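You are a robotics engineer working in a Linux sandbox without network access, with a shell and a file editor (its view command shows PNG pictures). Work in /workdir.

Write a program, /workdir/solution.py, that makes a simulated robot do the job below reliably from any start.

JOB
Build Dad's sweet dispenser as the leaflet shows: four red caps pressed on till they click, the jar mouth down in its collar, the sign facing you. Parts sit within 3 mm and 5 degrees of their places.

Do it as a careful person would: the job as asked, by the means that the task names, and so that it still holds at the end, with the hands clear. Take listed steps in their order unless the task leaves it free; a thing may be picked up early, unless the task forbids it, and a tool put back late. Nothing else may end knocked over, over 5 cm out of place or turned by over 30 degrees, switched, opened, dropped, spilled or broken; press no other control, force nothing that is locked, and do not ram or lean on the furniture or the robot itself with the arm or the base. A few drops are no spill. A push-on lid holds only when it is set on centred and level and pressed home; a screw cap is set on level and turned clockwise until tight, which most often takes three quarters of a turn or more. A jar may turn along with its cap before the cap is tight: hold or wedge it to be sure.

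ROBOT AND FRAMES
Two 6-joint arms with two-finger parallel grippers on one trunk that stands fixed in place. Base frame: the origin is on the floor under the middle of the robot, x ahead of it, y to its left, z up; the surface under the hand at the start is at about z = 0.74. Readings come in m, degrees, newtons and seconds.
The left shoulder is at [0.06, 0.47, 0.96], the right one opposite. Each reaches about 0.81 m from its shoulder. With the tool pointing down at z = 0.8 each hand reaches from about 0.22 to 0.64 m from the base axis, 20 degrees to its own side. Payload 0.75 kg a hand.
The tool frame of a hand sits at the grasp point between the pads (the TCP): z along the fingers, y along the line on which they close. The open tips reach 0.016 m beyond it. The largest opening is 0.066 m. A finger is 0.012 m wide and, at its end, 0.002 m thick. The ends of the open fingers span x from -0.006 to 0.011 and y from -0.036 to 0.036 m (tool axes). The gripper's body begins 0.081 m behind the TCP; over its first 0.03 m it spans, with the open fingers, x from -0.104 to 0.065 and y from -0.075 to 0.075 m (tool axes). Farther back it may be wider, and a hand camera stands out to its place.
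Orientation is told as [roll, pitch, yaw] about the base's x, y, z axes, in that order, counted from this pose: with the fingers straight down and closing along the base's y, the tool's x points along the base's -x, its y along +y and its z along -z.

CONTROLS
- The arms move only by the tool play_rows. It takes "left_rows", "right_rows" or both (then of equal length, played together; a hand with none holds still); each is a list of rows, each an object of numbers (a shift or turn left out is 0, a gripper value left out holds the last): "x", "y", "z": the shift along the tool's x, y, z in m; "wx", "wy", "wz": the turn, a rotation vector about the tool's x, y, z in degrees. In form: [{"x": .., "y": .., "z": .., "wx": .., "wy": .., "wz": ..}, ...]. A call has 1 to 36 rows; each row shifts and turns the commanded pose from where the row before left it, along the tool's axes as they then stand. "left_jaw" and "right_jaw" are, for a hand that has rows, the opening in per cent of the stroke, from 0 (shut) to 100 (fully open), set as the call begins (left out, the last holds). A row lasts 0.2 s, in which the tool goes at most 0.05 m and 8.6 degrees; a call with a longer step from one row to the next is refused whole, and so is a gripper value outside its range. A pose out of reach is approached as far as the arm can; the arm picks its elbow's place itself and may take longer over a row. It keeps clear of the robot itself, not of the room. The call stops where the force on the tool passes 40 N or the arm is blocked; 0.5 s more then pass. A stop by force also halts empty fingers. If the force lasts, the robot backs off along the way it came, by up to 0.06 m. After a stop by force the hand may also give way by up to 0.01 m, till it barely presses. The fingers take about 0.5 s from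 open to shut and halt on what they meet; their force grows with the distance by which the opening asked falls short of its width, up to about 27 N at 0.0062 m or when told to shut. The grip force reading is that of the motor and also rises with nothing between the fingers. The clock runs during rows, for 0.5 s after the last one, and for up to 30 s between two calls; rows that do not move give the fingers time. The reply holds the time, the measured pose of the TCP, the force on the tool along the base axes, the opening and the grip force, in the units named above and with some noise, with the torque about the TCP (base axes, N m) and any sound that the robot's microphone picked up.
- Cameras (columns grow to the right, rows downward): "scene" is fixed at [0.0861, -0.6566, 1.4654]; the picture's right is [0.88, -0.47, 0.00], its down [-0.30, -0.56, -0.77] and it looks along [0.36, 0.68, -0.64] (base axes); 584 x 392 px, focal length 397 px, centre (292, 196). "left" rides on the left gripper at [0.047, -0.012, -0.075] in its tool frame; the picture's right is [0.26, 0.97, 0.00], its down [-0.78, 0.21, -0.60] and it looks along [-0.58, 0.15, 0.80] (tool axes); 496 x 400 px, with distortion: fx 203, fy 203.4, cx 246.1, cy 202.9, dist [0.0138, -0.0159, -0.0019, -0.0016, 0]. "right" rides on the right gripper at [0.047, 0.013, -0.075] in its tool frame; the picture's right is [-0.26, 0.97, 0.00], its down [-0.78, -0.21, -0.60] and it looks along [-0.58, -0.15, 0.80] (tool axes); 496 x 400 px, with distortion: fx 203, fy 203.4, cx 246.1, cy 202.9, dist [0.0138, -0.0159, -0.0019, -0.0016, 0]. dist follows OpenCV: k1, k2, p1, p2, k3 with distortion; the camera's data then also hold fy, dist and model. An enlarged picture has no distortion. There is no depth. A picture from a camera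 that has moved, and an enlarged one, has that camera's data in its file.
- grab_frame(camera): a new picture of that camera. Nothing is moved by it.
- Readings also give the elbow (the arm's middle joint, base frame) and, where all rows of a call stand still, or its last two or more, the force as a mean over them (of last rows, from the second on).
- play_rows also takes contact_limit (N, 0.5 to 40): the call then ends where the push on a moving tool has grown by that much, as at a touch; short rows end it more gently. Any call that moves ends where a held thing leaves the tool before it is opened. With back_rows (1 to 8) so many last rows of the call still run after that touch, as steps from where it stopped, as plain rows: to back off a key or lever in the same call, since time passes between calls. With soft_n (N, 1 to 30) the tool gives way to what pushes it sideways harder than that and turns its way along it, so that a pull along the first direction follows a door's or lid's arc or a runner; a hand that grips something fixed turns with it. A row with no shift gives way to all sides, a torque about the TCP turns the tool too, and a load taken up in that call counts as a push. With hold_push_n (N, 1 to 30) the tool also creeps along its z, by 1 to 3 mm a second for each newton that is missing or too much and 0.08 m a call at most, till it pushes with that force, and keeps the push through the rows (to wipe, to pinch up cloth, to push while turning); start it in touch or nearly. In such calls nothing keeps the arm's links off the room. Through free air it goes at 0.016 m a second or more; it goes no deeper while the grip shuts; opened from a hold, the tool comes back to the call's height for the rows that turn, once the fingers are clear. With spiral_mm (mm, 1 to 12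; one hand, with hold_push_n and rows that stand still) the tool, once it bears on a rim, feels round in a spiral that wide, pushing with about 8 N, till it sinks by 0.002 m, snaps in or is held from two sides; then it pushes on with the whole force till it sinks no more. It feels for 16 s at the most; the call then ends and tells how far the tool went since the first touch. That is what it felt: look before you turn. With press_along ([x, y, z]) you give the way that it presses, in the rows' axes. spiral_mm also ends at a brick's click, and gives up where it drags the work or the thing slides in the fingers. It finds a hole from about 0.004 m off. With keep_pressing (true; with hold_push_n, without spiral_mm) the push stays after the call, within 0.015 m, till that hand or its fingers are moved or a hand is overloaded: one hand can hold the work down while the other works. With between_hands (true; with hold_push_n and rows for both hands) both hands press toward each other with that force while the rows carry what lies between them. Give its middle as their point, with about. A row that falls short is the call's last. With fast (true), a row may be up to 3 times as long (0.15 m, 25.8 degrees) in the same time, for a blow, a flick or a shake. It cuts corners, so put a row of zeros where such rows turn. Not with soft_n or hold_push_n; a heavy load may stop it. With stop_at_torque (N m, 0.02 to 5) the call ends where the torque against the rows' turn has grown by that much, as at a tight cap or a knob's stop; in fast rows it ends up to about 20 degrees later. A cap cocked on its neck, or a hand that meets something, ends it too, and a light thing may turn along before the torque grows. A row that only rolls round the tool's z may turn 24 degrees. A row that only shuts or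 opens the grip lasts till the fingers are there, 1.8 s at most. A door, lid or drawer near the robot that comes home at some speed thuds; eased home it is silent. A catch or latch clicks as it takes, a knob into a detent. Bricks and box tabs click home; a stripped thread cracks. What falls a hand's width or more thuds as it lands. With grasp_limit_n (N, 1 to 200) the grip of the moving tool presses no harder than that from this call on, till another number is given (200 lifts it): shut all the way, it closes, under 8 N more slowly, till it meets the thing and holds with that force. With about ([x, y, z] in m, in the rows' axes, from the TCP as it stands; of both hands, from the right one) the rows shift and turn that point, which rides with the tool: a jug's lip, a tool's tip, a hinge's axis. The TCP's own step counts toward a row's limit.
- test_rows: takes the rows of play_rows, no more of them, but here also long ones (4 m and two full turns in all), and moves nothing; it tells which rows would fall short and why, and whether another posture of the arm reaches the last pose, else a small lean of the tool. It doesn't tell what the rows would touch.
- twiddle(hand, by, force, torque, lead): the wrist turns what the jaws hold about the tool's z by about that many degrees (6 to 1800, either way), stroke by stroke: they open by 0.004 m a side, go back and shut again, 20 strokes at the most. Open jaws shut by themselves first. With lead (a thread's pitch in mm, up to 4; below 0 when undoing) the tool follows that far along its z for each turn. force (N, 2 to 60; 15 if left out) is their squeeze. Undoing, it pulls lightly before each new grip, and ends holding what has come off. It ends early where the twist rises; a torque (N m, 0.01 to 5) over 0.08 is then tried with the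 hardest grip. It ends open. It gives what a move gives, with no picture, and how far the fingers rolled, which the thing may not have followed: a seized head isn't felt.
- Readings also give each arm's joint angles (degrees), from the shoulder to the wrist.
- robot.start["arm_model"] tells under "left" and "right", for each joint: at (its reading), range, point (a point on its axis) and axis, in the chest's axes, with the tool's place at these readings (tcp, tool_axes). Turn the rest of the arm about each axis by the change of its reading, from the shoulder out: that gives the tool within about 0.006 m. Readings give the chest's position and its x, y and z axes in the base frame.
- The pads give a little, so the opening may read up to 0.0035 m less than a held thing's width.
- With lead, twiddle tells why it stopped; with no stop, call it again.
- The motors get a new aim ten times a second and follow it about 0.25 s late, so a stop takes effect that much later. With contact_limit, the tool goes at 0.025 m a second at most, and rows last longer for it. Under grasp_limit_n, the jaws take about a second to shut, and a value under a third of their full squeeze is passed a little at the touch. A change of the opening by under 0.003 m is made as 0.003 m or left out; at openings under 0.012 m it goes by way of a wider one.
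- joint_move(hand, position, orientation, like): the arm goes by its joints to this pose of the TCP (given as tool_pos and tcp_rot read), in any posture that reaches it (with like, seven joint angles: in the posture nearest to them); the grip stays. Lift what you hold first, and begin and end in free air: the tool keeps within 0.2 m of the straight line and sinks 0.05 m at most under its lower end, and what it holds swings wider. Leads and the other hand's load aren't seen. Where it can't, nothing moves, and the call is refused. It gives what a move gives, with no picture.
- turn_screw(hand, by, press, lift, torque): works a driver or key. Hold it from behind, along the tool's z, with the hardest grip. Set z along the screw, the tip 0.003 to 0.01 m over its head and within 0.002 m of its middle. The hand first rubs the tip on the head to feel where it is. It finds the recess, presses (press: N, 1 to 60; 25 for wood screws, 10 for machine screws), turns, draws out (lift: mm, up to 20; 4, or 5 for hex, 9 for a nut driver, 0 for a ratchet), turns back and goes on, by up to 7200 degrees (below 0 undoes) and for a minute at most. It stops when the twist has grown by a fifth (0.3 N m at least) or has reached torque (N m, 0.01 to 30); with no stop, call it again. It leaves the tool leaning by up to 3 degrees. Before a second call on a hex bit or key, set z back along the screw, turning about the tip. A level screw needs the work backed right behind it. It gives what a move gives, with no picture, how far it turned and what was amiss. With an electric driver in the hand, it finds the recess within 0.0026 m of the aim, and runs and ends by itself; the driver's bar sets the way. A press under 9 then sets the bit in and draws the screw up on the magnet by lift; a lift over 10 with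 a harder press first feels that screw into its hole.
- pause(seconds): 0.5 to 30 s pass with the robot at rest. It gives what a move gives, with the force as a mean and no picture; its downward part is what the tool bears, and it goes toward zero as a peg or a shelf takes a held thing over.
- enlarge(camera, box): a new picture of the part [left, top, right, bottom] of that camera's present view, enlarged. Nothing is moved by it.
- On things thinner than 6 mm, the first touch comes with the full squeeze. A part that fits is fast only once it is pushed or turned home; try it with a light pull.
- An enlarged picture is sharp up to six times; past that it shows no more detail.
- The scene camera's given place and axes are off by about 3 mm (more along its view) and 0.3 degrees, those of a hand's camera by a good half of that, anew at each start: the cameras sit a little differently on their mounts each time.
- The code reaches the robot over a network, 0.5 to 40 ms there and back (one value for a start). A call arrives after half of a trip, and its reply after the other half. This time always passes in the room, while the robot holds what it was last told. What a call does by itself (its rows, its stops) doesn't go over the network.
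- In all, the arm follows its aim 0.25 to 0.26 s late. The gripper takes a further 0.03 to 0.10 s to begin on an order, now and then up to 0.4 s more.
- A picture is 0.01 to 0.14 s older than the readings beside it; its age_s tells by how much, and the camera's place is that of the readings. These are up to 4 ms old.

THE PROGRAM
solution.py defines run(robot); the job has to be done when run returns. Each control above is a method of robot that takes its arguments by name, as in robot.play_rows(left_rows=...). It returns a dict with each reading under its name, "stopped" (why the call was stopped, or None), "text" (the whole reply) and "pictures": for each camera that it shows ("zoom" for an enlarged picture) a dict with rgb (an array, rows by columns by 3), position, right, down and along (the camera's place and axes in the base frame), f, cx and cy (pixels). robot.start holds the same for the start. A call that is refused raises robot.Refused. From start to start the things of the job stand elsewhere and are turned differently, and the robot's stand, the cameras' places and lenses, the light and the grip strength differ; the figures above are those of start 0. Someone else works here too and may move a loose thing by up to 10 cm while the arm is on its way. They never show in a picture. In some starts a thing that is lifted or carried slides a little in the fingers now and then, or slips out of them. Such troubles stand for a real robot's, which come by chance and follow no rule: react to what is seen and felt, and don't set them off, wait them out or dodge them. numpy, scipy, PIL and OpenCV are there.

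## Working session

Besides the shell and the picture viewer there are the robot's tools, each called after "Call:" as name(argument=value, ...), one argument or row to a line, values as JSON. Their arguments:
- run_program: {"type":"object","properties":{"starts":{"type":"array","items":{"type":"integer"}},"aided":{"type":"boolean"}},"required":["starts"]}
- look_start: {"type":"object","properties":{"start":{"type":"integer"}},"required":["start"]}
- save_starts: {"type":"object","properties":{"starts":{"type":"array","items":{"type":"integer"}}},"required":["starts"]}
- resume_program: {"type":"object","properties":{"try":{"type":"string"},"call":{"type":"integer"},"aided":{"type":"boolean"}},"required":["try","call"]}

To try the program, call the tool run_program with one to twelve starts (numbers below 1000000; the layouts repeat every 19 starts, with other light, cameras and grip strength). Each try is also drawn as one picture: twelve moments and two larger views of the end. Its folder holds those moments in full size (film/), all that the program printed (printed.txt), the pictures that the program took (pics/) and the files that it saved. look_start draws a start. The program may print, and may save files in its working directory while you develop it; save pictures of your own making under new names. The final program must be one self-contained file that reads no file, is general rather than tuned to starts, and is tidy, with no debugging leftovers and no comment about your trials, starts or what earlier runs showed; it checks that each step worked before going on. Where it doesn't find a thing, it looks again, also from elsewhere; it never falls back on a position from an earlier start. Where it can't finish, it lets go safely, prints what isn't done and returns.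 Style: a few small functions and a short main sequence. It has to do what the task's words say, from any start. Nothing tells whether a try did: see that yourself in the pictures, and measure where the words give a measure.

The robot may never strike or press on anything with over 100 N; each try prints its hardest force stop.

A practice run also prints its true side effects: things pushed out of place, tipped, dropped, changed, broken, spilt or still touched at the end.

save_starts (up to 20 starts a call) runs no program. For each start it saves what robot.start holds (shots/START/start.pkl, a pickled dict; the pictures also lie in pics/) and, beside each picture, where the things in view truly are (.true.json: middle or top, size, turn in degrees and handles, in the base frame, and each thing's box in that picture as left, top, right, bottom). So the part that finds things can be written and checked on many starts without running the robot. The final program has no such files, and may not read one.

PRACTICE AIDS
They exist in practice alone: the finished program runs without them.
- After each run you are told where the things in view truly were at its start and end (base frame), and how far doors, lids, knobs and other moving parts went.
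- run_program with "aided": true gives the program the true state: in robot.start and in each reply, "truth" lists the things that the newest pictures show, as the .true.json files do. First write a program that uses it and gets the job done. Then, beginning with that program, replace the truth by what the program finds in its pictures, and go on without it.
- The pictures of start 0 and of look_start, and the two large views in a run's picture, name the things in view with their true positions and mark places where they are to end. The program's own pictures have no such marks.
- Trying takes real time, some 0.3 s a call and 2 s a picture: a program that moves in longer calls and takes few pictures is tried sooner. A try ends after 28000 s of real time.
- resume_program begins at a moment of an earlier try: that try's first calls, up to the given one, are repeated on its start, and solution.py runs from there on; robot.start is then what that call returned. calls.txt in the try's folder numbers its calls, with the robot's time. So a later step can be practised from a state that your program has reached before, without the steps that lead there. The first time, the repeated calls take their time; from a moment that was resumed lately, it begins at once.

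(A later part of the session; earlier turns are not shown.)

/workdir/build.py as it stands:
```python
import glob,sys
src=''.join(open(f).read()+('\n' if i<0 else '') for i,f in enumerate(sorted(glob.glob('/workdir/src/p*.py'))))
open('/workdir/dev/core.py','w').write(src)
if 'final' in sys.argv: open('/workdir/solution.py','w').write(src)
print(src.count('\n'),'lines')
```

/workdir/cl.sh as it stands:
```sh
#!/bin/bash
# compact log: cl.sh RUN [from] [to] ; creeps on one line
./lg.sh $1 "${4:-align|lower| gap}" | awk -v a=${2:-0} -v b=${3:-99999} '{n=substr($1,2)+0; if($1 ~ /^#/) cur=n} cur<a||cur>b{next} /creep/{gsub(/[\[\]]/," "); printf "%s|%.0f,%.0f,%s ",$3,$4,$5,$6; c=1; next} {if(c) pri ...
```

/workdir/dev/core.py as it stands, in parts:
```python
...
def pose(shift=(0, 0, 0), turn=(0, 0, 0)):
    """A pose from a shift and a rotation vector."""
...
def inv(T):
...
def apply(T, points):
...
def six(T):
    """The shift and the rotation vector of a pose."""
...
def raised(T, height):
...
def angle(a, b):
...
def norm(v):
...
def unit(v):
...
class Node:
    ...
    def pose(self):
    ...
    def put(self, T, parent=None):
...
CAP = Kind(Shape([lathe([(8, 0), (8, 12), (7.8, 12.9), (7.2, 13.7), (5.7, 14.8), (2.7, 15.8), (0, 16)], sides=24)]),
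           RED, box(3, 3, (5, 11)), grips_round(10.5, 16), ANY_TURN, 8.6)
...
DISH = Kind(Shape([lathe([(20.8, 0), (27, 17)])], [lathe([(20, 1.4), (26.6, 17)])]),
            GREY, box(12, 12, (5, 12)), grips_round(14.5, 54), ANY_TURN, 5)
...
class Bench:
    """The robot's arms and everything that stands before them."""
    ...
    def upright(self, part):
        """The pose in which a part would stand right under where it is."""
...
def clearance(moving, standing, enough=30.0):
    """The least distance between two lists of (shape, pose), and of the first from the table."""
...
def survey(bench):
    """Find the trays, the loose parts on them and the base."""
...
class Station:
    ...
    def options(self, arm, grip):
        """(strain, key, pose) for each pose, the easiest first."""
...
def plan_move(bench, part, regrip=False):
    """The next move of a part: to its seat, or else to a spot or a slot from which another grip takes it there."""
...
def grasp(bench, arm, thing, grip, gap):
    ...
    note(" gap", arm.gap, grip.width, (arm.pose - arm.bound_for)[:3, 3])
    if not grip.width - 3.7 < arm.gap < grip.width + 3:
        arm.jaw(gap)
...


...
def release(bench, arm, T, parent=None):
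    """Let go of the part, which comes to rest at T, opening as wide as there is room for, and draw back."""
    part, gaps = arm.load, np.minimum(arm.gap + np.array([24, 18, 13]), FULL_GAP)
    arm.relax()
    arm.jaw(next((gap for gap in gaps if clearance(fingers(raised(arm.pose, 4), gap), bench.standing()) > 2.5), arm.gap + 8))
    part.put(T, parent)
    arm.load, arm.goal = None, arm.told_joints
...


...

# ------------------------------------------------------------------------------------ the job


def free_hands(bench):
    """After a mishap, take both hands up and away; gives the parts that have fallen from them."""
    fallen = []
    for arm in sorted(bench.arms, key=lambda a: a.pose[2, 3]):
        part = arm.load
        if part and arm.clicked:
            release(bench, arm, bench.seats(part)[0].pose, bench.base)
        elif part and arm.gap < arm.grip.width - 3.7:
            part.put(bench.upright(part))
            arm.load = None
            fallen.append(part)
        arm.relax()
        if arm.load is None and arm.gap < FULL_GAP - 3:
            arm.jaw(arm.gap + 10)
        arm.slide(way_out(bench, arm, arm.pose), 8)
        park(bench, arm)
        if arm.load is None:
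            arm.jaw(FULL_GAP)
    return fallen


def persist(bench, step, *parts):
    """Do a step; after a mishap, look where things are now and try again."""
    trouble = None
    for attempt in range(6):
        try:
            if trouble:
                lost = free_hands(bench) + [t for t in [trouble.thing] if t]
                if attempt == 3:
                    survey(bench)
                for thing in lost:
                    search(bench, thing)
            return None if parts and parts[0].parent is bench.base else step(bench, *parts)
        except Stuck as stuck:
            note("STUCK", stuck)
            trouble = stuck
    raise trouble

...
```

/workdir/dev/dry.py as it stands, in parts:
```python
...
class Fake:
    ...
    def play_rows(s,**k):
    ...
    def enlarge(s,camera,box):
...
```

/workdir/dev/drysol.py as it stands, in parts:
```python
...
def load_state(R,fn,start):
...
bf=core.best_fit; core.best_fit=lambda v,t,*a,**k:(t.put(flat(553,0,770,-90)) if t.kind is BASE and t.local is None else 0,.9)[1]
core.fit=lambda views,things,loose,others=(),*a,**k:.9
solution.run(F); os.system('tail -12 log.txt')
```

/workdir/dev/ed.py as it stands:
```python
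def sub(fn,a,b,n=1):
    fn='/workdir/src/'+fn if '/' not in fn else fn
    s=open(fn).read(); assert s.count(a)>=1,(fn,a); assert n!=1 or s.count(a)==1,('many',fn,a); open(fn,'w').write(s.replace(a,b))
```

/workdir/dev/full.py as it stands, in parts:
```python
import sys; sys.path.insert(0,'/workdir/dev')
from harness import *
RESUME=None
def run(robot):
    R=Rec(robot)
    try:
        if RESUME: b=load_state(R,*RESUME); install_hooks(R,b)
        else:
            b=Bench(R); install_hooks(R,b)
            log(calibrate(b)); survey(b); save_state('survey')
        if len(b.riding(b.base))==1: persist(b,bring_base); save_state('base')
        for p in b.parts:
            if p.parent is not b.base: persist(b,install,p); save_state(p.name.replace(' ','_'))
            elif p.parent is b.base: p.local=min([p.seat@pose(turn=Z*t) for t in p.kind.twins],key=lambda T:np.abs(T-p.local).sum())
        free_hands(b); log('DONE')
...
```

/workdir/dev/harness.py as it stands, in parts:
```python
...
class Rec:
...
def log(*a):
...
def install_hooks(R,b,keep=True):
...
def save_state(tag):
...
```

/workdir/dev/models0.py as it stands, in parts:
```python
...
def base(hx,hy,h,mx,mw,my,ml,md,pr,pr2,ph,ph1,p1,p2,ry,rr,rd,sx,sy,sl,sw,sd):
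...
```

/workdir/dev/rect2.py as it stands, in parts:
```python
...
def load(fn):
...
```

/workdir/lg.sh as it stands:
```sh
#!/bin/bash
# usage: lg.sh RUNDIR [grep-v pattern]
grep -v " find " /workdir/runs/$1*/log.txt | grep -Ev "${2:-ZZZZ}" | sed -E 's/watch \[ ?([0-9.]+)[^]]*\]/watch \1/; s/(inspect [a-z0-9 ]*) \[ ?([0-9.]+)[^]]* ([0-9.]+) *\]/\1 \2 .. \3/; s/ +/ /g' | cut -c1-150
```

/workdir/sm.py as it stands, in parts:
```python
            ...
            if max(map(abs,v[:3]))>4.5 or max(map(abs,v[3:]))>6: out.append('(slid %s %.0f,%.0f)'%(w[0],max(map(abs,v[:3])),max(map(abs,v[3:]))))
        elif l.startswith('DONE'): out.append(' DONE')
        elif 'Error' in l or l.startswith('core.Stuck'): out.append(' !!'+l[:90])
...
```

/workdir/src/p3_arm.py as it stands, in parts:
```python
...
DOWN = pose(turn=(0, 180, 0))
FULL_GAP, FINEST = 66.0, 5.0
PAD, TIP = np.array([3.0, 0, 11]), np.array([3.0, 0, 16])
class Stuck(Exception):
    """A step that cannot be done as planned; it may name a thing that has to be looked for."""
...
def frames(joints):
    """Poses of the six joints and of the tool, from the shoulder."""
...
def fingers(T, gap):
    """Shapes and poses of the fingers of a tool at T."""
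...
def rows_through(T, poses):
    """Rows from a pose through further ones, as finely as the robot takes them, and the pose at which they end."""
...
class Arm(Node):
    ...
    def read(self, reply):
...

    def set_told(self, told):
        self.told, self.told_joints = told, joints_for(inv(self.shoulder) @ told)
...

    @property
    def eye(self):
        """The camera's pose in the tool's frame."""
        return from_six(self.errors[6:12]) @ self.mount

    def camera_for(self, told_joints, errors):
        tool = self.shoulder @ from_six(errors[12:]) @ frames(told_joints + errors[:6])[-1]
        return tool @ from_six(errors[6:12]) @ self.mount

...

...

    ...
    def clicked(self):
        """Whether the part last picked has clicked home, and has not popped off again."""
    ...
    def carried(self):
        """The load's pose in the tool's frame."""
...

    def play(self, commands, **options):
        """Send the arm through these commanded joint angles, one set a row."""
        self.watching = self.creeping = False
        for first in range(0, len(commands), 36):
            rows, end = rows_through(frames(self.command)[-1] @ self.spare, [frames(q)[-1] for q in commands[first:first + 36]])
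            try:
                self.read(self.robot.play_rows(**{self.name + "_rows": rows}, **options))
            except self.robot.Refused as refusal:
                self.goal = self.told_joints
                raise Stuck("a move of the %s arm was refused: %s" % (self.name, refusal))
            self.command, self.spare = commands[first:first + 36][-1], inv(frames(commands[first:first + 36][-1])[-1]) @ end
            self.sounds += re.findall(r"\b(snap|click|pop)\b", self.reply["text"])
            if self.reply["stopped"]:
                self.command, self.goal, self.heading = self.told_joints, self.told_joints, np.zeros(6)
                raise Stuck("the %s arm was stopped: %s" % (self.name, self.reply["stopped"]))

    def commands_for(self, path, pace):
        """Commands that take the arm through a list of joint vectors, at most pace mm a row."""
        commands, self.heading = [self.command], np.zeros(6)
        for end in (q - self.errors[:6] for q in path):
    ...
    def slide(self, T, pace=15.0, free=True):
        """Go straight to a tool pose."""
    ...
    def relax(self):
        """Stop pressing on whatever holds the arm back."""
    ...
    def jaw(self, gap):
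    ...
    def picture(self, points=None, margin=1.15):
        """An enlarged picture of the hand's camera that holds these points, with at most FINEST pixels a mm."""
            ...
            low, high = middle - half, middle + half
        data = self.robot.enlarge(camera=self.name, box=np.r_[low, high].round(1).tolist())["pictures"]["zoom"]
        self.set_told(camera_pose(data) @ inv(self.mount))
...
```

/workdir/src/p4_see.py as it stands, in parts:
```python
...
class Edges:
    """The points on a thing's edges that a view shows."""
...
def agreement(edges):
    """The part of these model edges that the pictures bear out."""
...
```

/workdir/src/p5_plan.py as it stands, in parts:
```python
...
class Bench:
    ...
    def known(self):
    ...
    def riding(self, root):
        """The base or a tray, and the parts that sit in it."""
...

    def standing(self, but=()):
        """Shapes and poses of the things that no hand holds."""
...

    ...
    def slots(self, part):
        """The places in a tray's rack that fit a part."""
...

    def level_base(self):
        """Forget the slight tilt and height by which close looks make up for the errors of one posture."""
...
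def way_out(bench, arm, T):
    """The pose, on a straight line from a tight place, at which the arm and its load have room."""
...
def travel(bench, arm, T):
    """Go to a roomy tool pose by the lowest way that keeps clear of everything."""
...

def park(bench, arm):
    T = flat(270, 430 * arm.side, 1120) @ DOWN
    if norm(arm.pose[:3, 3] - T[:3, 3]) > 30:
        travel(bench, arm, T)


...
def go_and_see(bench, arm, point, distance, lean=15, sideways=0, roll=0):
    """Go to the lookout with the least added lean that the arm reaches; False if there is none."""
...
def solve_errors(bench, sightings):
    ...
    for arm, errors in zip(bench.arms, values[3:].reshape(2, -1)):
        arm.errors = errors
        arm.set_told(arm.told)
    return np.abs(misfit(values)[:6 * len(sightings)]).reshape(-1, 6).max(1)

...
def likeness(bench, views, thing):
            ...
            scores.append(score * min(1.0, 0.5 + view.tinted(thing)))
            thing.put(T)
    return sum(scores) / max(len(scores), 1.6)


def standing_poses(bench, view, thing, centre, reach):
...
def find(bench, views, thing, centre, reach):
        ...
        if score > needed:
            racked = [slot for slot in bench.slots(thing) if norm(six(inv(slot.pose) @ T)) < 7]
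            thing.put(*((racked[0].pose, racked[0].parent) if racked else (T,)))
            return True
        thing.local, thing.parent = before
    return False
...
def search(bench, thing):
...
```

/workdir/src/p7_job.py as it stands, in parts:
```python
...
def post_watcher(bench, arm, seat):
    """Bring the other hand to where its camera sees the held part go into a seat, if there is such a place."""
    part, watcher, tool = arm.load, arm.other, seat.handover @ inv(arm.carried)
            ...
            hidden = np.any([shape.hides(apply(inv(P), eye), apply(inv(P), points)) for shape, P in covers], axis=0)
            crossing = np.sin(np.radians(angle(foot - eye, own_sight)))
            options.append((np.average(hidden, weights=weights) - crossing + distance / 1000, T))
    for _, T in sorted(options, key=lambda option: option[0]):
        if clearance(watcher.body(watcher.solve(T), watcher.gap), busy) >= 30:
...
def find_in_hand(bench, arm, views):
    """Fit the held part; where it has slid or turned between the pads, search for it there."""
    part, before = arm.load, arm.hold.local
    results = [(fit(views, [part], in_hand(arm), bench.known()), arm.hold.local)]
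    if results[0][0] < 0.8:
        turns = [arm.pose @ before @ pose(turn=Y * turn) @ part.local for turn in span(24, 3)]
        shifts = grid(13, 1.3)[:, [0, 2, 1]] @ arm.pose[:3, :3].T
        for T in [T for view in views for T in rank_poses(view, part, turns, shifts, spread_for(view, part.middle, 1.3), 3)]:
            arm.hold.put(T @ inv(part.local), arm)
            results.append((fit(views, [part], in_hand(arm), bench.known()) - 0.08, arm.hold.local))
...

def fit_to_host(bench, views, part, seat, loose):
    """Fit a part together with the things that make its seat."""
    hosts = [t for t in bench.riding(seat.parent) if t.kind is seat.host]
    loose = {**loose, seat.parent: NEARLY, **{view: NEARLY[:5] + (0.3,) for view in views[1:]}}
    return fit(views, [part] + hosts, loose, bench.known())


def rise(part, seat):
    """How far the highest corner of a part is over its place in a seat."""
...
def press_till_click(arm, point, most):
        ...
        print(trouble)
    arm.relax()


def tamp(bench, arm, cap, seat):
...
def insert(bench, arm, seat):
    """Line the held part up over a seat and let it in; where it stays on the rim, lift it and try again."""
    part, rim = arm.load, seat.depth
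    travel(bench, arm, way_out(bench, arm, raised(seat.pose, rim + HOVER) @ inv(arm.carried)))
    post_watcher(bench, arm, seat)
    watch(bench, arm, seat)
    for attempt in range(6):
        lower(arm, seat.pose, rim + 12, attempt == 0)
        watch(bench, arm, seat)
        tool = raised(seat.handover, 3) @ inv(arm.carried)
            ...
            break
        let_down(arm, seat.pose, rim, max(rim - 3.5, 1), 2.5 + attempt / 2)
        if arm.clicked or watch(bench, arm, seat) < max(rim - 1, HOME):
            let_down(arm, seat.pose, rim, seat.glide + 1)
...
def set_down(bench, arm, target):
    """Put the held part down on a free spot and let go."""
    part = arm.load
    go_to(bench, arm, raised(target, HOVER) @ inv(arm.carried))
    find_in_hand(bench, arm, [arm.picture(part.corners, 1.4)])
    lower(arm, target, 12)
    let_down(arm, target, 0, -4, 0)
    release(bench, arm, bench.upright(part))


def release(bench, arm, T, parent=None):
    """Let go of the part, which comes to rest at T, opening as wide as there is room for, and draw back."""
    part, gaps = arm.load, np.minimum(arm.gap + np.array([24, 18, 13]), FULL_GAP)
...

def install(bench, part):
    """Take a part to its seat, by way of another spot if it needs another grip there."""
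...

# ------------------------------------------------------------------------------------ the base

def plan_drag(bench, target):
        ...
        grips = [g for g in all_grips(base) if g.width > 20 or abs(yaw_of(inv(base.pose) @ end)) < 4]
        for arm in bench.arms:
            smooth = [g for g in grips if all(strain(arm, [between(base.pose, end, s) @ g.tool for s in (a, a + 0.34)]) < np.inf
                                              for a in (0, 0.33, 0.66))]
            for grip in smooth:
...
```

View /tmp/m.png

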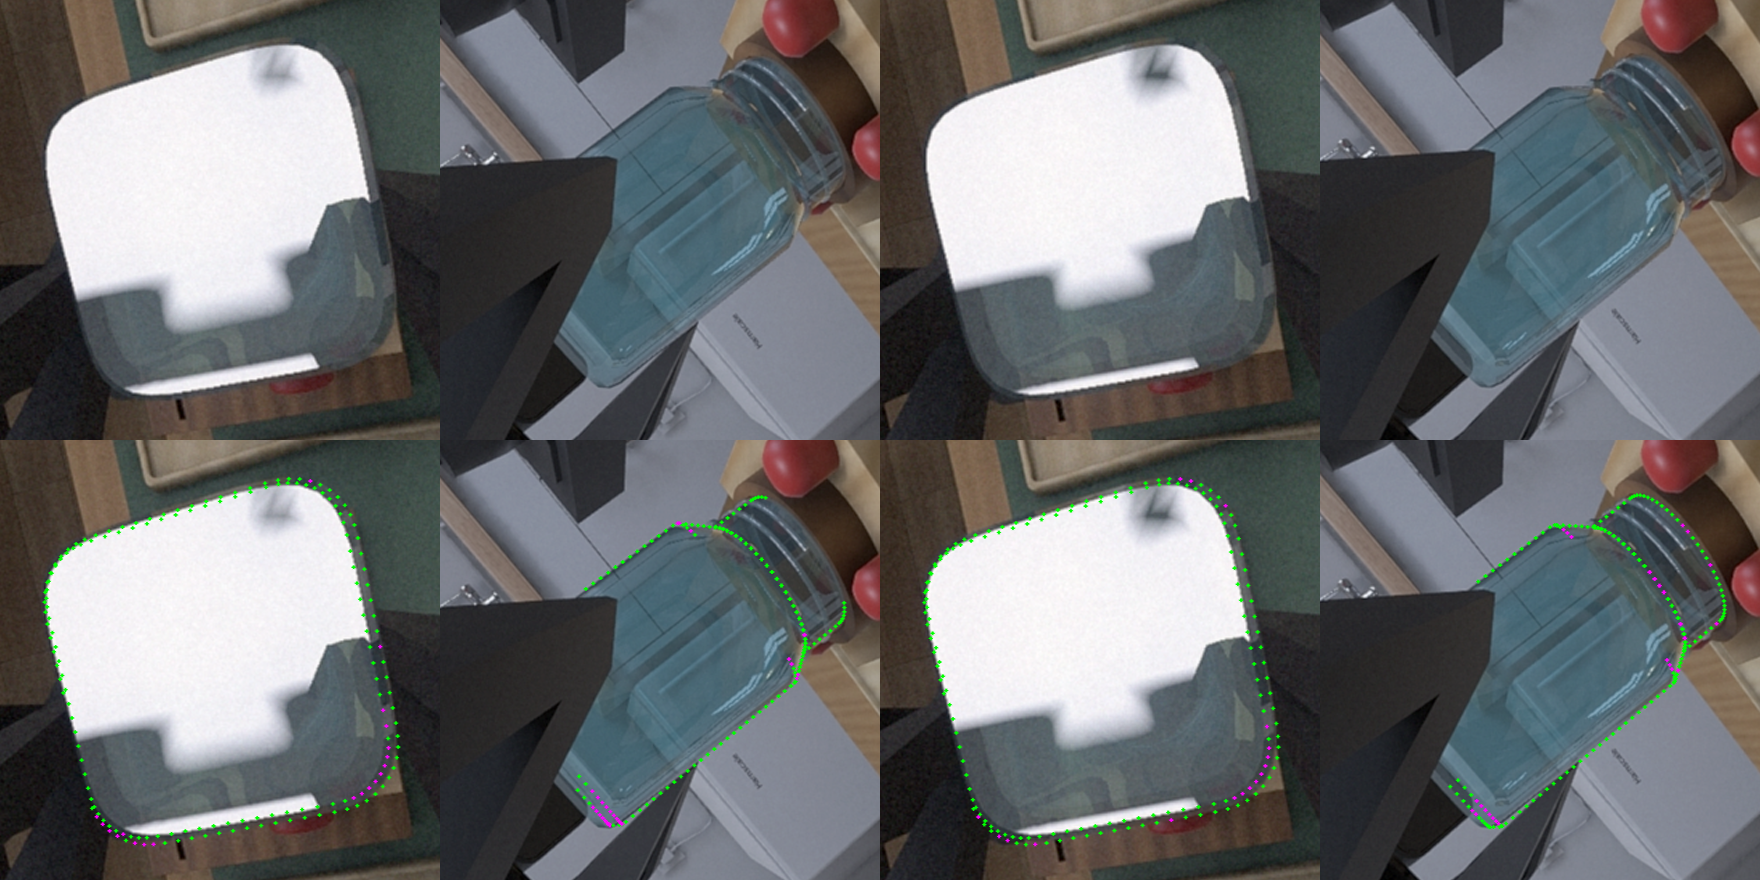

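```bash
cd /workdir && ./cl.sh 043_start80 114 196 "align|in hand|lower" | cut -c1-280; echo; ./cl.sh 043_start86 458 564 "align|in hand" | cut -c1-240;  ./cl.sh 043_start78 552 575 "align|in hand" | cut -c1-240
```

```text
#114 inspect chute [9.9] [-0.7 0.2 0.4 -0.2 0.2 0.4]
== state chute call 114 time 244.3 214.1 cpu 45
#114 plan right side board left True 7.9 [ 0 6.6 81.3 116.4 -116.4 20.5]
#117 look right side board 9.2 [-0.7 -0.5 0 0 0.2 -0.2]
#121 grasp right side board [-0.7 -0.2 0.2 -0.1 -0.2 0.1]
#122 gap 17.7 17.8 [ 0.2 0.1 -0.2]
#127 watch 2 9.3 [ 0.4 0.3 -0.3 0.3 1.3 0 ] at [-9.2 11.7 65.6 -1.5 -1.6 0.1] rise 67.1
#130 watch 2 9.3 [-0.1 -0.1 -0.6 0 -0.4 0 ] at [ 2.1 0.3 16.8 0.6 0.1 -0.1] rise 17.3
16.9|2,0,16.8 16.6|2,1,16.6 15.5|1,0,15.5 15.6|-1,-1,15.6 13.2|0,0,13.2 12.4|0,0,13.1 11.6|0,0,11.7 10.8|0,0,11.7 10.0|-1,-1,11.2 9.2|-1,-1,11.1 8.4|0,0,9.8 7.6|0,1,9.4 6.8|-1,0,8.2 
#144 watch 2 9.3 [-0.2 0.3 -0.1 -0.2 4.7 0 ] at [-0.8 -6 8.8 -4.3 0.2 0 ] rise 12.0
#149 watch 2 9.4 [ 0 -0.2 -0.4 0.2 -0.1 0.1] at [-0.9 -6.6 31.6 -0.3 1.1 0.1] rise 32.0
31.6|-1,-7,31.6 26.0|1,0,26 21.0|1,0,21 15.3|1,0,15.3 15.0|-4,0,15 14.2|-2,1,14.3 12.5|1,-1,12.5 11.7|1,-1,12.3 10.9|1,-1,12.2 10.1|1,2,11.7 9.3|-1,-1,10.8 8.5|0,2,9.7 7.7|0,0,9.4 6.9|0,1,8.3 
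#164 watch 2 9.3 [-0.4 0.3 -0.4 -0.5 5.7 -0.2] at [ 0.1 -6.6 8.6 -4.6 0 0.2] rise 12.0
#169 watch 2 9.5 [ 0 -0.3 -0.1 0.3 -0.1 0.2] at [-2.3 -6.9 32.1 -0.7 0.7 0.3] rise 32.7
32.1|-2,-7,32.1 27.7|-2,1,27.7 23.5|0,2,23.5 16.6|1,1,16.6 14.4|1,0,14.4 11.8|-1,-1,11.8 11.0|-1,-1,11.7 10.2|1,0,11.9 9.4|0,0,11.1 8.6|0,1,9.3 7.8|0,1,9.3 7.0|0,-2,8.7 6.2|0,-1,7.5 
#183 watch 2 9.4 [-0.4 0.2 -0.3 -0.3 5.9 -0.2] at [-0.8 -9.2 8.8 -6.1 -0.8 -0.4] rise 13.3
#188 watch 2 9.4 [ 0.1 -0.1 -0.4 0.3 -0.1 0.1] at [ 0.2 -6.6 30.5 -0.7 1.1 0.2] rise 31.2
#189 STUCK the right side board does not go in
#196 plan right side board left False 7.2 [ 0.4 3.1 80.2 125.7 -125.7 3.2]

#458 inspect top plate [9.5] [ 0 0.3 -0.1 0.1 -0.2 -0.4]
== state top_plate call 458 time 964.8 1037.0 cpu 71
#458 plan cap 1 right False 12.1 [ 0.9 -0.2 21.9 -173.3 22.8 30.5]
#462 look cap 1 0.0 [0 0 0 0 0 0.]
#462 STUCK the cap 1 is not where it was
#475 plan cap 1 right True 13.1 [ 0 0.9 21.9 116.4 116.4 -20.5]
#478 look cap 1 9.7 [-0.2 -0.8 -0.4 -0.1 0 1.3]
#482 grasp cap 1 [ 0.1 -0.3 0.9 0.2 0.2 -0.2]
#483 gap 14.8 16 [ 0.1 0.2 -0.3]
#488 watch 2 9.4 [ 0.5 -0.8 -1.6 -0.6 -2.6 0.2] at [ 3 0.4 32.2 -1.7 0 0.5] rise 32.4
#489 lower 20.6 [-4.2 1.8 20.7 -0.2 -0.1 -1.1]
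#491 watch 2 9.2 [ 0.1 0 0 -0.2 -0.4 0.1] at [-4.3 2.5 20.3 -0.5 -0.5 -1.2] rise 20.4
20.3|-4,2,20.3 13.0|-3,0,13 11.9|0,0,11.9 11.8|0,-1,11.8 5.0|0,0,5 
#497 watch 2 9.4 [ 0.2 0 -0.1 0.1 -1.9 -0.1] at [-0.3 0 4.8 -1.6 -1.1 -0.2] rise 5.1
4.8|0,0,4.8 2.9|0,0,7.1 
#500 watch 2 9.1 [ 0.1 0 -0.2 0 -1.3 0 ] at [ 0.2 0.5 7.3 -2.7 -1 -0.1] rise 7.7
#503 lower 20.6 [ 4.2 -1.4 14.8 -0.8 -0.2 0.6]
#505 watch 2 9.5 [-0.3 0 0.4 0.2 0.4 -0.1] at [ 3.9 2.1 13.7 -0.8 -0.4 0.5] rise 13.9
#506 lower 28.6 [ 4.1 3.5 24.3 -0.8 -0.3 0.4]
#506 STUCK the cap 1 does not go in
#513 plan cap 1 right False 18.7 [ 1 -1.4 19.4 120 120.1 -15.4]
#517 lower 12.0 [-0.7 0 11.2 -0.1 0.1 0.3]
11.2|-1,0,11.2 6.0|-1,1,6 2.0|-1,0,2 1.9|-1,0,1.9 1.1|1,0,1.4 0.3|1,1,1.2 -0.5|0,0,-0.1 -1.3|-1,0,-0.6 -2.1|-1,0,-0.6 -2.9|0,0,-1 -3.7|0,1,-1.3 -4.5|0,1,-1.3 -5.3|-1,1,-1.6 -6.1|0,0,-1.4 
#534 plan cap 1 right False 12.0 [ 0 -0.9 21.9 -116.4 116.4 20.5]
#536 look cap 1 9.6 [ 1.2 2.1 -0.2 0 0 2.2]
#540 grasp cap 1 [ 0.1 1 0.7 0 0.3 -0.2]
#541 gap 14.8 16 [ 1 -1 0.]
#546 lower 12.0 [ 1 0.5 11.4 0 -0.1 -0.1]
11.4|1,0,11.4 5.6|0,-1,5.6 3.7|-1,0,3.7 1.8|0,1,1.8 1.7|0,1,1.7 1.7|-2,1,1.7 1.5|-1,1,1.5 0.7|0,0,1 -0.1|0,0,0.1 -0.9|0,0,0.1 -1.7|0,0,0.1 -2.5|0,1,-0.1 -3.3|0,0,-0.1 -4.1|0,1,-0.2 -4.9|0,1,-0.2 
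#564 plan cap 1 left True 6.7 [ -1.2 -4.6 20.9 -88.3 115 32.1]
#552 plan cap 4 right True 1.4 [ 0.8 -0.5 21.9 -166.5 44.6 29.4]
#555 look cap 4 0.0 [-3.1 0.4 0 0 0 0 ]
#555 STUCK the cap 4 is not where it was
#568 plan cap 4 right True 1.5 [ -0.8 0.5 21.9 41.5 155.1 -7.3]
#570 look cap 4 9.7 [ 0.8 0 -0.4 0 0 -2.1]
#574 grasp cap 4 [ 0.6 -0.7 0.6 0.1 0 0 ]
#575 gap 14.6 16 [0.5 0.9 0.1]
```

```bash
cd /workdir/dev && python3 - <<'E'
from ed import sub
sub('p7_job.py','''    """Bring the other hand to where its camera sees the held part go into a seat, if there is such a place."""''',
'''    """Bring the other hand to a new place from which it sees the held part go into a seat, across the pads if it can."""''')
sub('p7_job.py','''            crossing = np.sin(np.radians(angle(foot - eye, own_sight)))
            options.append((np.average(hidden, weights=weights) - crossing + distance / 1000, T))
''','''            crossing = (np.sin(np.radians(angle(foot - eye, own_sight))) + abs(unit(foot - eye) @ tool[:3, 1])) / 2
            stale = watcher.watching and angle(foot - eye, foot - (watcher.pose @ watcher.eye)[:3, 3]) < 30
            options.append((np.average(hidden, weights=weights) - crossing + distance / 1000 + stale, T))
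''')
sub('p7_job.py','''    """Line the held part up over a seat and let it in; where it stays on the rim, lift it and try again."""
    part, rim = arm.load, seat.depth
    travel(bench, arm, way_out(bench, arm, raised(seat.pose, rim + HOVER) @ inv(arm.carried)))
    post_watcher(bench, arm, seat)
    watch(bench, arm, seat)
    for attempt in range(6):
        lower(arm, seat.pose, rim + 12, attempt == 0)
''','''    """Line the held part up over a seat and let it in.

    Where it stays on the rim it is lifted and tried again, a little further to the side to which it has tipped.
    """
    part, rim, aside = arm.load, seat.depth, np.zeros(3)
    travel(bench, arm, way_out(bench, arm, raised(seat.pose, rim + HOVER) @ inv(arm.carried)))
    for attempt in range(6):
        if attempt % 2 == 0:
            post_watcher(bench, arm, seat)
            watch(bench, arm, seat)
        lower(arm, seat.pose, rim + 12, attempt == 0)
''')
sub('p7_job.py','''        let_down(arm, seat.pose, rim, max(rim - 3.5, 1), 2.5 + attempt / 2)
''','''        let_down(arm, pose(aside) @ seat.pose, rim, max(rim - 3.5, 1), 2.5 + attempt / 2)
''')
sub('p7_job.py','''        arm.relax()
        arm.slide(raised(arm.pose, max(rim + 3 - rise(part, seat), 4)), 8, False)
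''','''        if angle(part.pose[:3, 2], Z) > 2.5:
            aside = 0.7 * aside + 0.8 * unit(part.pose[:3, 2] * [1, 1, 0])
        arm.relax()
        arm.slide(raised(arm.pose, max(rim + 3 - rise(part, seat), 4)), 8, False)
''')
sub('p7_job.py','''    part, before = arm.load, arm.hold.local
    views = look_at_seat(bench, arm, part, seat)
    find_in_hand(bench, arm, views)
    score = fit_to_host(bench, views, part, seat, in_hand(arm))
    note(" watch", len(views), score * 10, six(inv(before) @ arm.hold.local), "at", six(inv(seat.pose) @ part.pose), "rise", rise(part, seat))
    return rise(part, seat)
''','''    part = arm.load
    before = arm.hold.local  # note
    views = look_at_seat(bench, arm, part, seat)
    find_in_hand(bench, arm, views)
    hosts = [t for t in bench.riding(seat.parent) if t.kind is seat.host]
    loose = {**in_hand(arm), seat.parent: NEARLY, **{view: NEARLY[:5] + (0.3,) for view in views[1:]}}
    fit(views, [part] + hosts, loose, bench.known())
    note(" watch", len(views), agreement([Edges(v, part, bench.known()) for v in views]) * 10, six(inv(before) @ arm.hold.local), "at", six(inv(seat.pose) @ part.pose), "rise", rise(part, seat))
    return rise(part, seat)
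''')
sub('p7_job.py','''def fit_to_host(bench, views, part, seat, loose):
    """Fit a part together with the things that make its seat."""
    hosts = [t for t in bench.riding(seat.parent) if t.kind is seat.host]
    loose = {**loose, seat.parent: NEARLY, **{view: NEARLY[:5] + (0.3,) for view in views[1:]}}
    return fit(views, [part] + hosts, loose, bench.known())


''','')
s=open('/workdir/src/p7_job.py').read()
a=s.index('def install('); b=s.index('# ------------------------------------------------------------------------------------ the base')
s=s[:a]+'''def move_part(bench, part, regrip):
    """Take a part to its seat, or to a spot from which another grip takes it there."""
    bench.level_base()
    move = plan_move(bench, part, regrip)
    arm, seat = move.arm, move.seat
    note("plan", part.name, move.arm.name, bool(seat and seat.parent is bench.base), "%.1f" % move.cost, six(move.grip.tool))
    if arm.load is None:
        pick(bench, arm, part, move.grip)
    if seat is None:
        return set_down(bench, arm, move.target)
    insert(bench, arm, seat)
    if part.kind is CAP:
        press_till_click(arm, arm.carried[:3, 3], 17)
    release(bench, arm, seat.pose, seat.parent)
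    if not arm.clicked:
        (tamp if part.kind is CAP else inspect)(bench, arm, part, seat)


def install(bench, part):
    """Move a part till it is in its seat; one that is still in a hand from a failed try is gripped anew."""
    if part.local is None:
        search(bench, part)
    for moves in range(5):
        if bench.is_seated(part):
            return
        move_part(bench, part, moves == 0)
    raise Stuck("no grip takes the %s to its place" % part.name)


def review(bench):
    """Look the dispenser over from both sides; the parts that do not show in their places count as lost."""
    views, corners = [], np.vstack([t.corners for t in bench.riding(bench.base)])
    for arm, sideways in itertools.product(bench.arms, (0, 35)):
        park(bench, arm.other)
        if go_and_see(bench, arm, bench.base.middle + 70 * Z, 300, 35, sideways * arm.side):
            view = arm.picture(corners)
            views += [view] if align(bench, view, bench.base, view, ASKEW) else []
    for part in bench.parts:
        edges = [Edges(view, part, bench.known()) for view in views]
        scores = [agreement([e]) for e in edges if len(e.ids) > 15]
        note("review", part.name, np.array(scores) * 10, [len(e.ids) for e in edges])
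        if scores and max(scores) < 0.1:
            part.local, part.parent = None, None


'''+s[b:]
open('/workdir/src/p7_job.py','w').write(s)
sub('p5_plan.py','''    def standing(self, but=()):''','''    def is_seated(self, part):
        return part.parent is self.base

    def standing(self, but=()):''')
sub('p5_plan.py','''    for arm in bench.arms:
        park(bench, arm)
    spot_base''','''    bench.base.local = None
    for arm in bench.arms:
        park(bench, arm)
        arm.set_errors(np.zeros(18))
    spot_base''')
sub('p5_plan.py','''        arm.errors = errors
        arm.set_told(arm.told)
''','''        arm.set_errors(errors)
''')
sub('p3_arm.py','''    def set_told(self, told):''','''    def set_errors(self, errors):
        self.errors = errors
        self.set_told(self.told)

    def set_told(self, told):''')
sub('p5_plan.py','''        park(bench, arm)
    return solve_errors(bench, sightings)
''','''        park(bench, arm)
    note("calibrated", solve_errors(bench, sightings))
    if np.sort(solve_errors(bench, sightings))[-2] > 4:
        raise Stuck("the pictures of the base do not agree")
''')
sub('p5_plan.py','''            racked = [slot for slot in bench.slots(thing) if norm(six(inv(slot.pose) @ T)) < 7]
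            thing.put(*((racked[0].pose, racked[0].parent) if racked else (T,)))
            return True
''','''            thing.put(T)
            bench.settle(thing)
            return True
''')
sub('p5_plan.py','''    def level_base(self):''','''    def settle(self, thing):
        """Count a part as being in a slot or in its seat if it stands there; a cap is only home once it has clicked."""
        seats = self.seats(thing) if thing in self.parts and thing.kind is not CAP else []
        for seat, reach in [(slot, 7) for slot in self.slots(thing)] + [(seat, 3) for seat in seats]:
            if norm(thing.corners - apply(seat.pose, thing.shape.corners)).max() < reach or thing.kind is DISH and norm((seat.pose - thing.pose)[:3, 3]) < reach:
                thing.put(seat.pose, seat.parent)

    def level_base(self):''')
E
grep -h "^\[" ../runs/043*/log.txt | head -8; cat dry.py | head -60
```

```text
[0.8 0.9 0.9 0.8 0.6 0.5 1.  0.8 0.7 1.4 0.9 1.  2.4 1.9]
[3.3 1.2 0.7 1.  0.5 0.9 0.8 1.3 2.1 0.4 1.  0.9 0.7 1. ]
[1.1 0.6 0.7 1.4 0.8 1.1 0.7 2.  0.9 0.5 0.6 0.8 0.7 0.8]
[2.3 0.5 0.7 1.3 0.3 0.9 0.6 3.2 0.7 0.6 1.2 0.7 1.4 0.9]
[1.  0.7 1.9 0.3 0.7 0.9 1.6 1.5 1.3 0.8 0.6 1.1 1.2 0.6]
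[1.2 0.6 1.3 0.8 0.9 0.8 1.  0.8 0.9 0.8 1.4 0.5 1.1 1.3]
[3.3 0.6 1.4 1.4 0.8 0.9 0.8 0.3 1.2 1.  0.6 1.  0.8 0.5]
[1.  0.6 1.2 0.9 1.4 1.1 0.4 0.5 0.4 0.6 0.5 0.7 0.7 0.6]
# crash catcher: kinematic fake robot with stored pictures
import sys,pickle; sys.path.insert(0,'/workdir/dev')
from harness import *
class Fake:
    class Refused(Exception): pass
    def __init__(s,n):
        s.start=pickle.load(open(f'/workdir/shots/{n}/start.pkl','rb')); s.r=dict(s.start); s.calls=0
        s.a={h:Arm(s,h) for h in('left','right')}; s.T={h:a.told for h,a in s.a.items()}; s.q={h:a.told_joints for h,a in s.a.items()}; s.M=dict(s.T)
    def play_rows(s,**k):
        s.calls+=1
        for h in s.T:
            for w in k.get(h+'_rows',[]):
                assert norm([w[a] for a in'xyz'])<=.05 and norm([w['w'+a] for a in'xyz'])<=8.6
                s.T[h]=s.T[h]@pose([1000*w[a] for a in'xyz'],[w['w'+a] for a in'xyz'])
                c=joints_for(inv(s.a[h].shoulder)@s.T[h])-np.array([0,-.4,-.2,0,0,0]); s.q[h]=np.clip(s.q[h],c-SLACK,c+SLACK)
            s.M[h]=s.a[h].shoulder@frames(s.q[h])[-1]
            s.r[h+'_tool_pos']=s.M[h][:3,3]/1000; s.r[h+'_tcp_rot']=Rotation.from_matrix((s.M[h]@DOWN)[:3,:3]).as_euler('xyz',degrees=True)
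            if h+'_jaw' in k: s.r[h+'_finger_gap']=k[h+'_jaw']*.00066
        s.r['stopped']=None; return dict(s.r)
    def enlarge(s,camera,box):
        C=s.M[camera]@s.a[camera].mount; p=dict(s.start['pictures'][camera]); z=496/(box[2]-box[0])
        p.update(position=C[:3,3]/1000,right=C[:3,0],down=C[:3,1],along=C[:3,2],f=203*z,cx=(p['cx']-box[0])*z,cy=(p['cy']-box[1])*z); return dict(pictures=dict(zoom=p))
if __name__=='__main__':
    b=Bench(Fake(1)); bf=core.best_fit; core.best_fit=lambda v,t,*a,**k:(bf(v,t,*a,**k),t.put(flat(553,0,770,-90)),.9)[2]
    t=time.time(); print(calibrate(b),time.time()-t)
```

```bash
cd /workdir/dev && python3 - <<'E'
from ed import sub
sub('p5_plan.py','''        for seat, reach in [(slot, 7) for slot in self.slots(thing)] + [(seat, 3) for seat in seats]:
            if norm(thing.corners - apply(seat.pose, thing.shape.corners)).max() < reach or thing.kind is DISH and norm((seat.pose - thing.pose)[:3, 3]) < reach:
                thing.put(seat.pose, seat.parent)
''','''        for seat, reach in [(slot, 7) for slot in self.slots(thing)] + [(seat, 3) for seat in seats]:
            off = six(inv(seat.pose) @ thing.pose)
            if norm(off[:3]) < reach and norm(off[3:]) < 8:
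                thing.put(seat.pose, seat.parent)
''')
sub('p3_arm.py','''    @property
    def carried(self):''','''    @property
    def holds(self):
        """Whether the load is still between the pads."""
        return self.load is not None and self.gap > self.grip.width - PAD_GIVE

    @property
    def carried(self):''')
sub('p3_arm.py','FULL_GAP, FINEST = 66.0, 5.0','FULL_GAP, PAD_GIVE, FINEST = 66.0, 3.7, 5.0')
sub('p3_arm.py','''        self.watching = self.creeping = False
        for first in range(0, len(commands), 36):
            rows, end = rows_through(frames(self.command)[-1] @ self.spare, [frames(q)[-1] for q in commands[first:first + 36]])
            try:
                self.read(self.robot.play_rows(**{self.name + "_rows": rows}, **options))
            except self.robot.Refused as refusal:
                self.goal = self.told_joints
                raise Stuck("a move of the %s arm was refused: %s" % (self.name, refusal))
            self.command, self.spare = commands[first:first + 36][-1], inv(frames(commands[first:first + 36][-1])[-1]) @ end
''','''        self.watching, self.creeping, held = False, False, self.holds
        for some in (commands[first:first + 36] for first in range(0, len(commands), 36)):
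            rows, end = rows_through(frames(self.command)[-1] @ self.spare, [frames(q)[-1] for q in some])
            self.read(self.call(self.robot.play_rows, **{self.name + "_rows": rows}, **options))
            self.command, self.spare = some[-1], inv(frames(some[-1])[-1]) @ end
''')
sub('p3_arm.py','''                raise Stuck("the %s arm was stopped: %s" % (self.name, self.reply["stopped"]))
''','''                raise Stuck("the %s arm was stopped: %s" % (self.name, self.reply["stopped"]))
            if held and not self.holds:
                self.goal = self.told_joints
                raise Stuck("the %s has slipped out of the fingers" % self.load.name)
''')
sub('p3_arm.py','''    def play(self, commands, **options):''','''    def call(self, control, **arguments):
        try:
            return control(**arguments)
        except self.robot.Refused as refusal:
            self.goal = self.told_joints
            raise Stuck("a call for the %s arm was refused: %s" % (self.name, refusal))

    def play(self, commands, **options):''')
sub('p3_arm.py','self.robot.enlarge(camera=self.name,','self.call(self.robot.enlarge, camera=self.name,')
sub('p7_job.py','grip.width - 3.7 <','grip.width - PAD_GIVE <')
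sub('p7_job.py','''    insert(bench, arm, seat)
    if part.kind is CAP:
        press_till_click(arm, arm.carried[:3, 3], 17)
    release''','''    try:
        insert(bench, arm, seat)
    except Stuck:
        if arm.holds or norm((part.pose - seat.pose)[:2, 3]) > 8:
            raise
        print("The %s has slipped out over its place." % part.name)
    if part.kind is CAP and arm.holds:
        press_till_click(arm, arm.carried[:3, 3], 17)
    release''')
sub('p7_job.py','''    part, gaps = arm.load, np.minimum(arm.gap + np.array([24, 18, 13]), FULL_GAP)
    arm.relax()
    arm.jaw(next((gap for gap in gaps if clearance(fingers(raised(arm.pose, 4), gap), bench.standing()) > 2.5), arm.gap + 8))
''','''    part, gaps = arm.load, np.minimum(arm.grip.width + np.array([23, 17, 12, 7.5]), FULL_GAP)
    arm.relax()
    arm.jaw(next((gap for gap in gaps if clearance(fingers(raised(arm.pose, 4), gap), bench.standing()) > 2.5), gaps[-1]))
''')
open('/workdir/src/p8_main.py','w').write('''

# ------------------------------------------------------------------------------------ the job


def free_hands(bench):
    """Take both hands up and away; gives the parts that have fallen from them."""
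    fallen = []
    for arm in sorted(bench.arms, key=lambda a: a.pose[2, 3]):
        part = arm.load
        if part and arm.clicked:
            release(bench, arm, bench.seats(part)[0].pose, bench.base)
        elif part and not arm.holds:
            part.put(bench.upright(part))
            arm.load = None
            fallen.append(part)
        arm.relax()
        if arm.load is None and arm.gap < FULL_GAP - 3:
            arm.jaw(arm.gap + 10)
        arm.slide(way_out(bench, arm, arm.pose), 8)
        park(bench, arm)
        if arm.load is None:
            arm.jaw(FULL_GAP)
    return fallen


def persist(bench, step, *parts):
    """Do a step; after a mishap, look where things are now and try again."""
    trouble = None
    for attempt in range(7):
        try:
            if trouble:
                lost = free_hands(bench) + [thing for thing in [trouble.thing] if thing]
                if attempt == 3 and step is not calibrate:
                    survey(bench)
                for thing in lost:
                    search(bench, thing)
            return step(bench, *parts)
        except Stuck as stuck:
            note("STUCK", stuck)
            print("Mishap:", stuck)
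            trouble = stuck
    raise trouble


def let_go(bench):
    """Put back whatever a hand still holds, and clear both hands away."""
    for _ in range(4):
        try:
            free_hands(bench)
            for part in [arm.load for arm in bench.arms if arm.load]:
                move_part(bench, part, True)
            free_hands(bench)
            return
        except Stuck as stuck:
            print("Mishap:", stuck)


def run(robot):
    bench = Bench(robot)
    try:
        for step in (calibrate, survey, bring_base):
            persist(bench, step)
        for _ in range(3):
            for part in bench.parts:
                persist(bench, install, part)
            persist(bench, review)
            if not bench.loose():
                break
    except Stuck as trouble:
        print("Stopped:", trouble)
    let_go(bench)
    print("Not in place: " + ", ".join(part.name for part in bench.loose()) if bench.loose() else "The dispenser is built.")
''')
sub('p5_plan.py','''    def is_seated(self, part):
        return part.parent is self.base
''','''    def loose(self):
        """The parts that are not yet in the dispenser."""
        return [part for part in self.parts if part.parent is not self.base]
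''')
sub('p7_job.py','if bench.is_seated(part):','if part not in bench.loose():')
open('full.py','w').write('''import sys; sys.path.insert(0,'/workdir/dev')
from harness import *
RESUME=None
def run(robot):
    R=Rec(robot); b=load_state(R,*RESUME) if RESUME else Bench(R); install_hooks(R,b); keep=core.Bench,core.persist
    def persist(bench,step,*parts):
        if RESUME and (step in(calibrate,survey) or step is bring_base and len(b.riding(b.base))>1): return
        todo=not parts or parts[0] in b.loose(); keep[1](bench,step,*parts)
        if todo and step is not calibrate: save_state({survey:'survey',bring_base:'base',review:'review'}.get(step) or parts[0].name.replace(' ','_'))
    core.Bench,core.persist=lambda r:b,persist
    try: core.run(R); log('LOOSE '+str([p.name for p in b.loose()]) if b.loose() else 'DONE')
    except Exception: log(traceback.format_exc()); print(traceback.format_exc()[-120:])
    core.Bench,core.persist=keep; CUR['flush']()
''')
open('../build.py','w').write('''import glob,sys,re
src=''.join(open(f).read() for f in sorted(glob.glob('/workdir/src/p*.py')))
open('/workdir/dev/core.py','w').write(src)
if 'final' in sys.argv:
    src=src.replace('def note(*words):\\n    pass\\n\\n\\n','')
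    src=''.join(l for l in src.splitlines(True) if not re.match(r'\\s*note\\(',l) and not l.rstrip().endswith('# note'))
    open('/workdir/solution.py','w').write(src)
print(src.count('\\n'),'lines')
''')
E
sed -i "s/elif l.startswith('DONE'): out.append(' DONE')/elif l.startswith(('DONE','LOOSE')): out.append(' '+l)/" ../sm.py
sed -i 's/^core.fit=lambda/core.agreement=lambda e:.9\ncore.fit=lambda/' drysol.py
cd .. && python3 build.py && ./res.sh 043_start76 cap_4 && timeout 500 python3 dev/drysol.py | cut -c1-150 | tail -8
```

```text
1836 lines
== state cap_4 call 640 time 1240.5 1282.5 cpu 104
#772 review cap 3 [9. 9. 9. 9.] [24, 30, 40, 35]
#772 review cap 4 [9. 9. 9. 9.] [34, 41, 38, 41]
#772 review jar [9. 9. 9. 9.] [274, 289, 273, 232]
#772 review dish [9. 9. 9. 9.] [283, 272, 283, 272]
#772 review sign [9. 9. 9. 9.] [94, 93, 87, 71]
== state review call 772 time 0.0 0.0 cpu 9
DONE
The dispenser is built.
```

```bash
cd /workdir && cp dev/full.py solution.py && cp -r src src_bak_044
```

```text
(no output)
```

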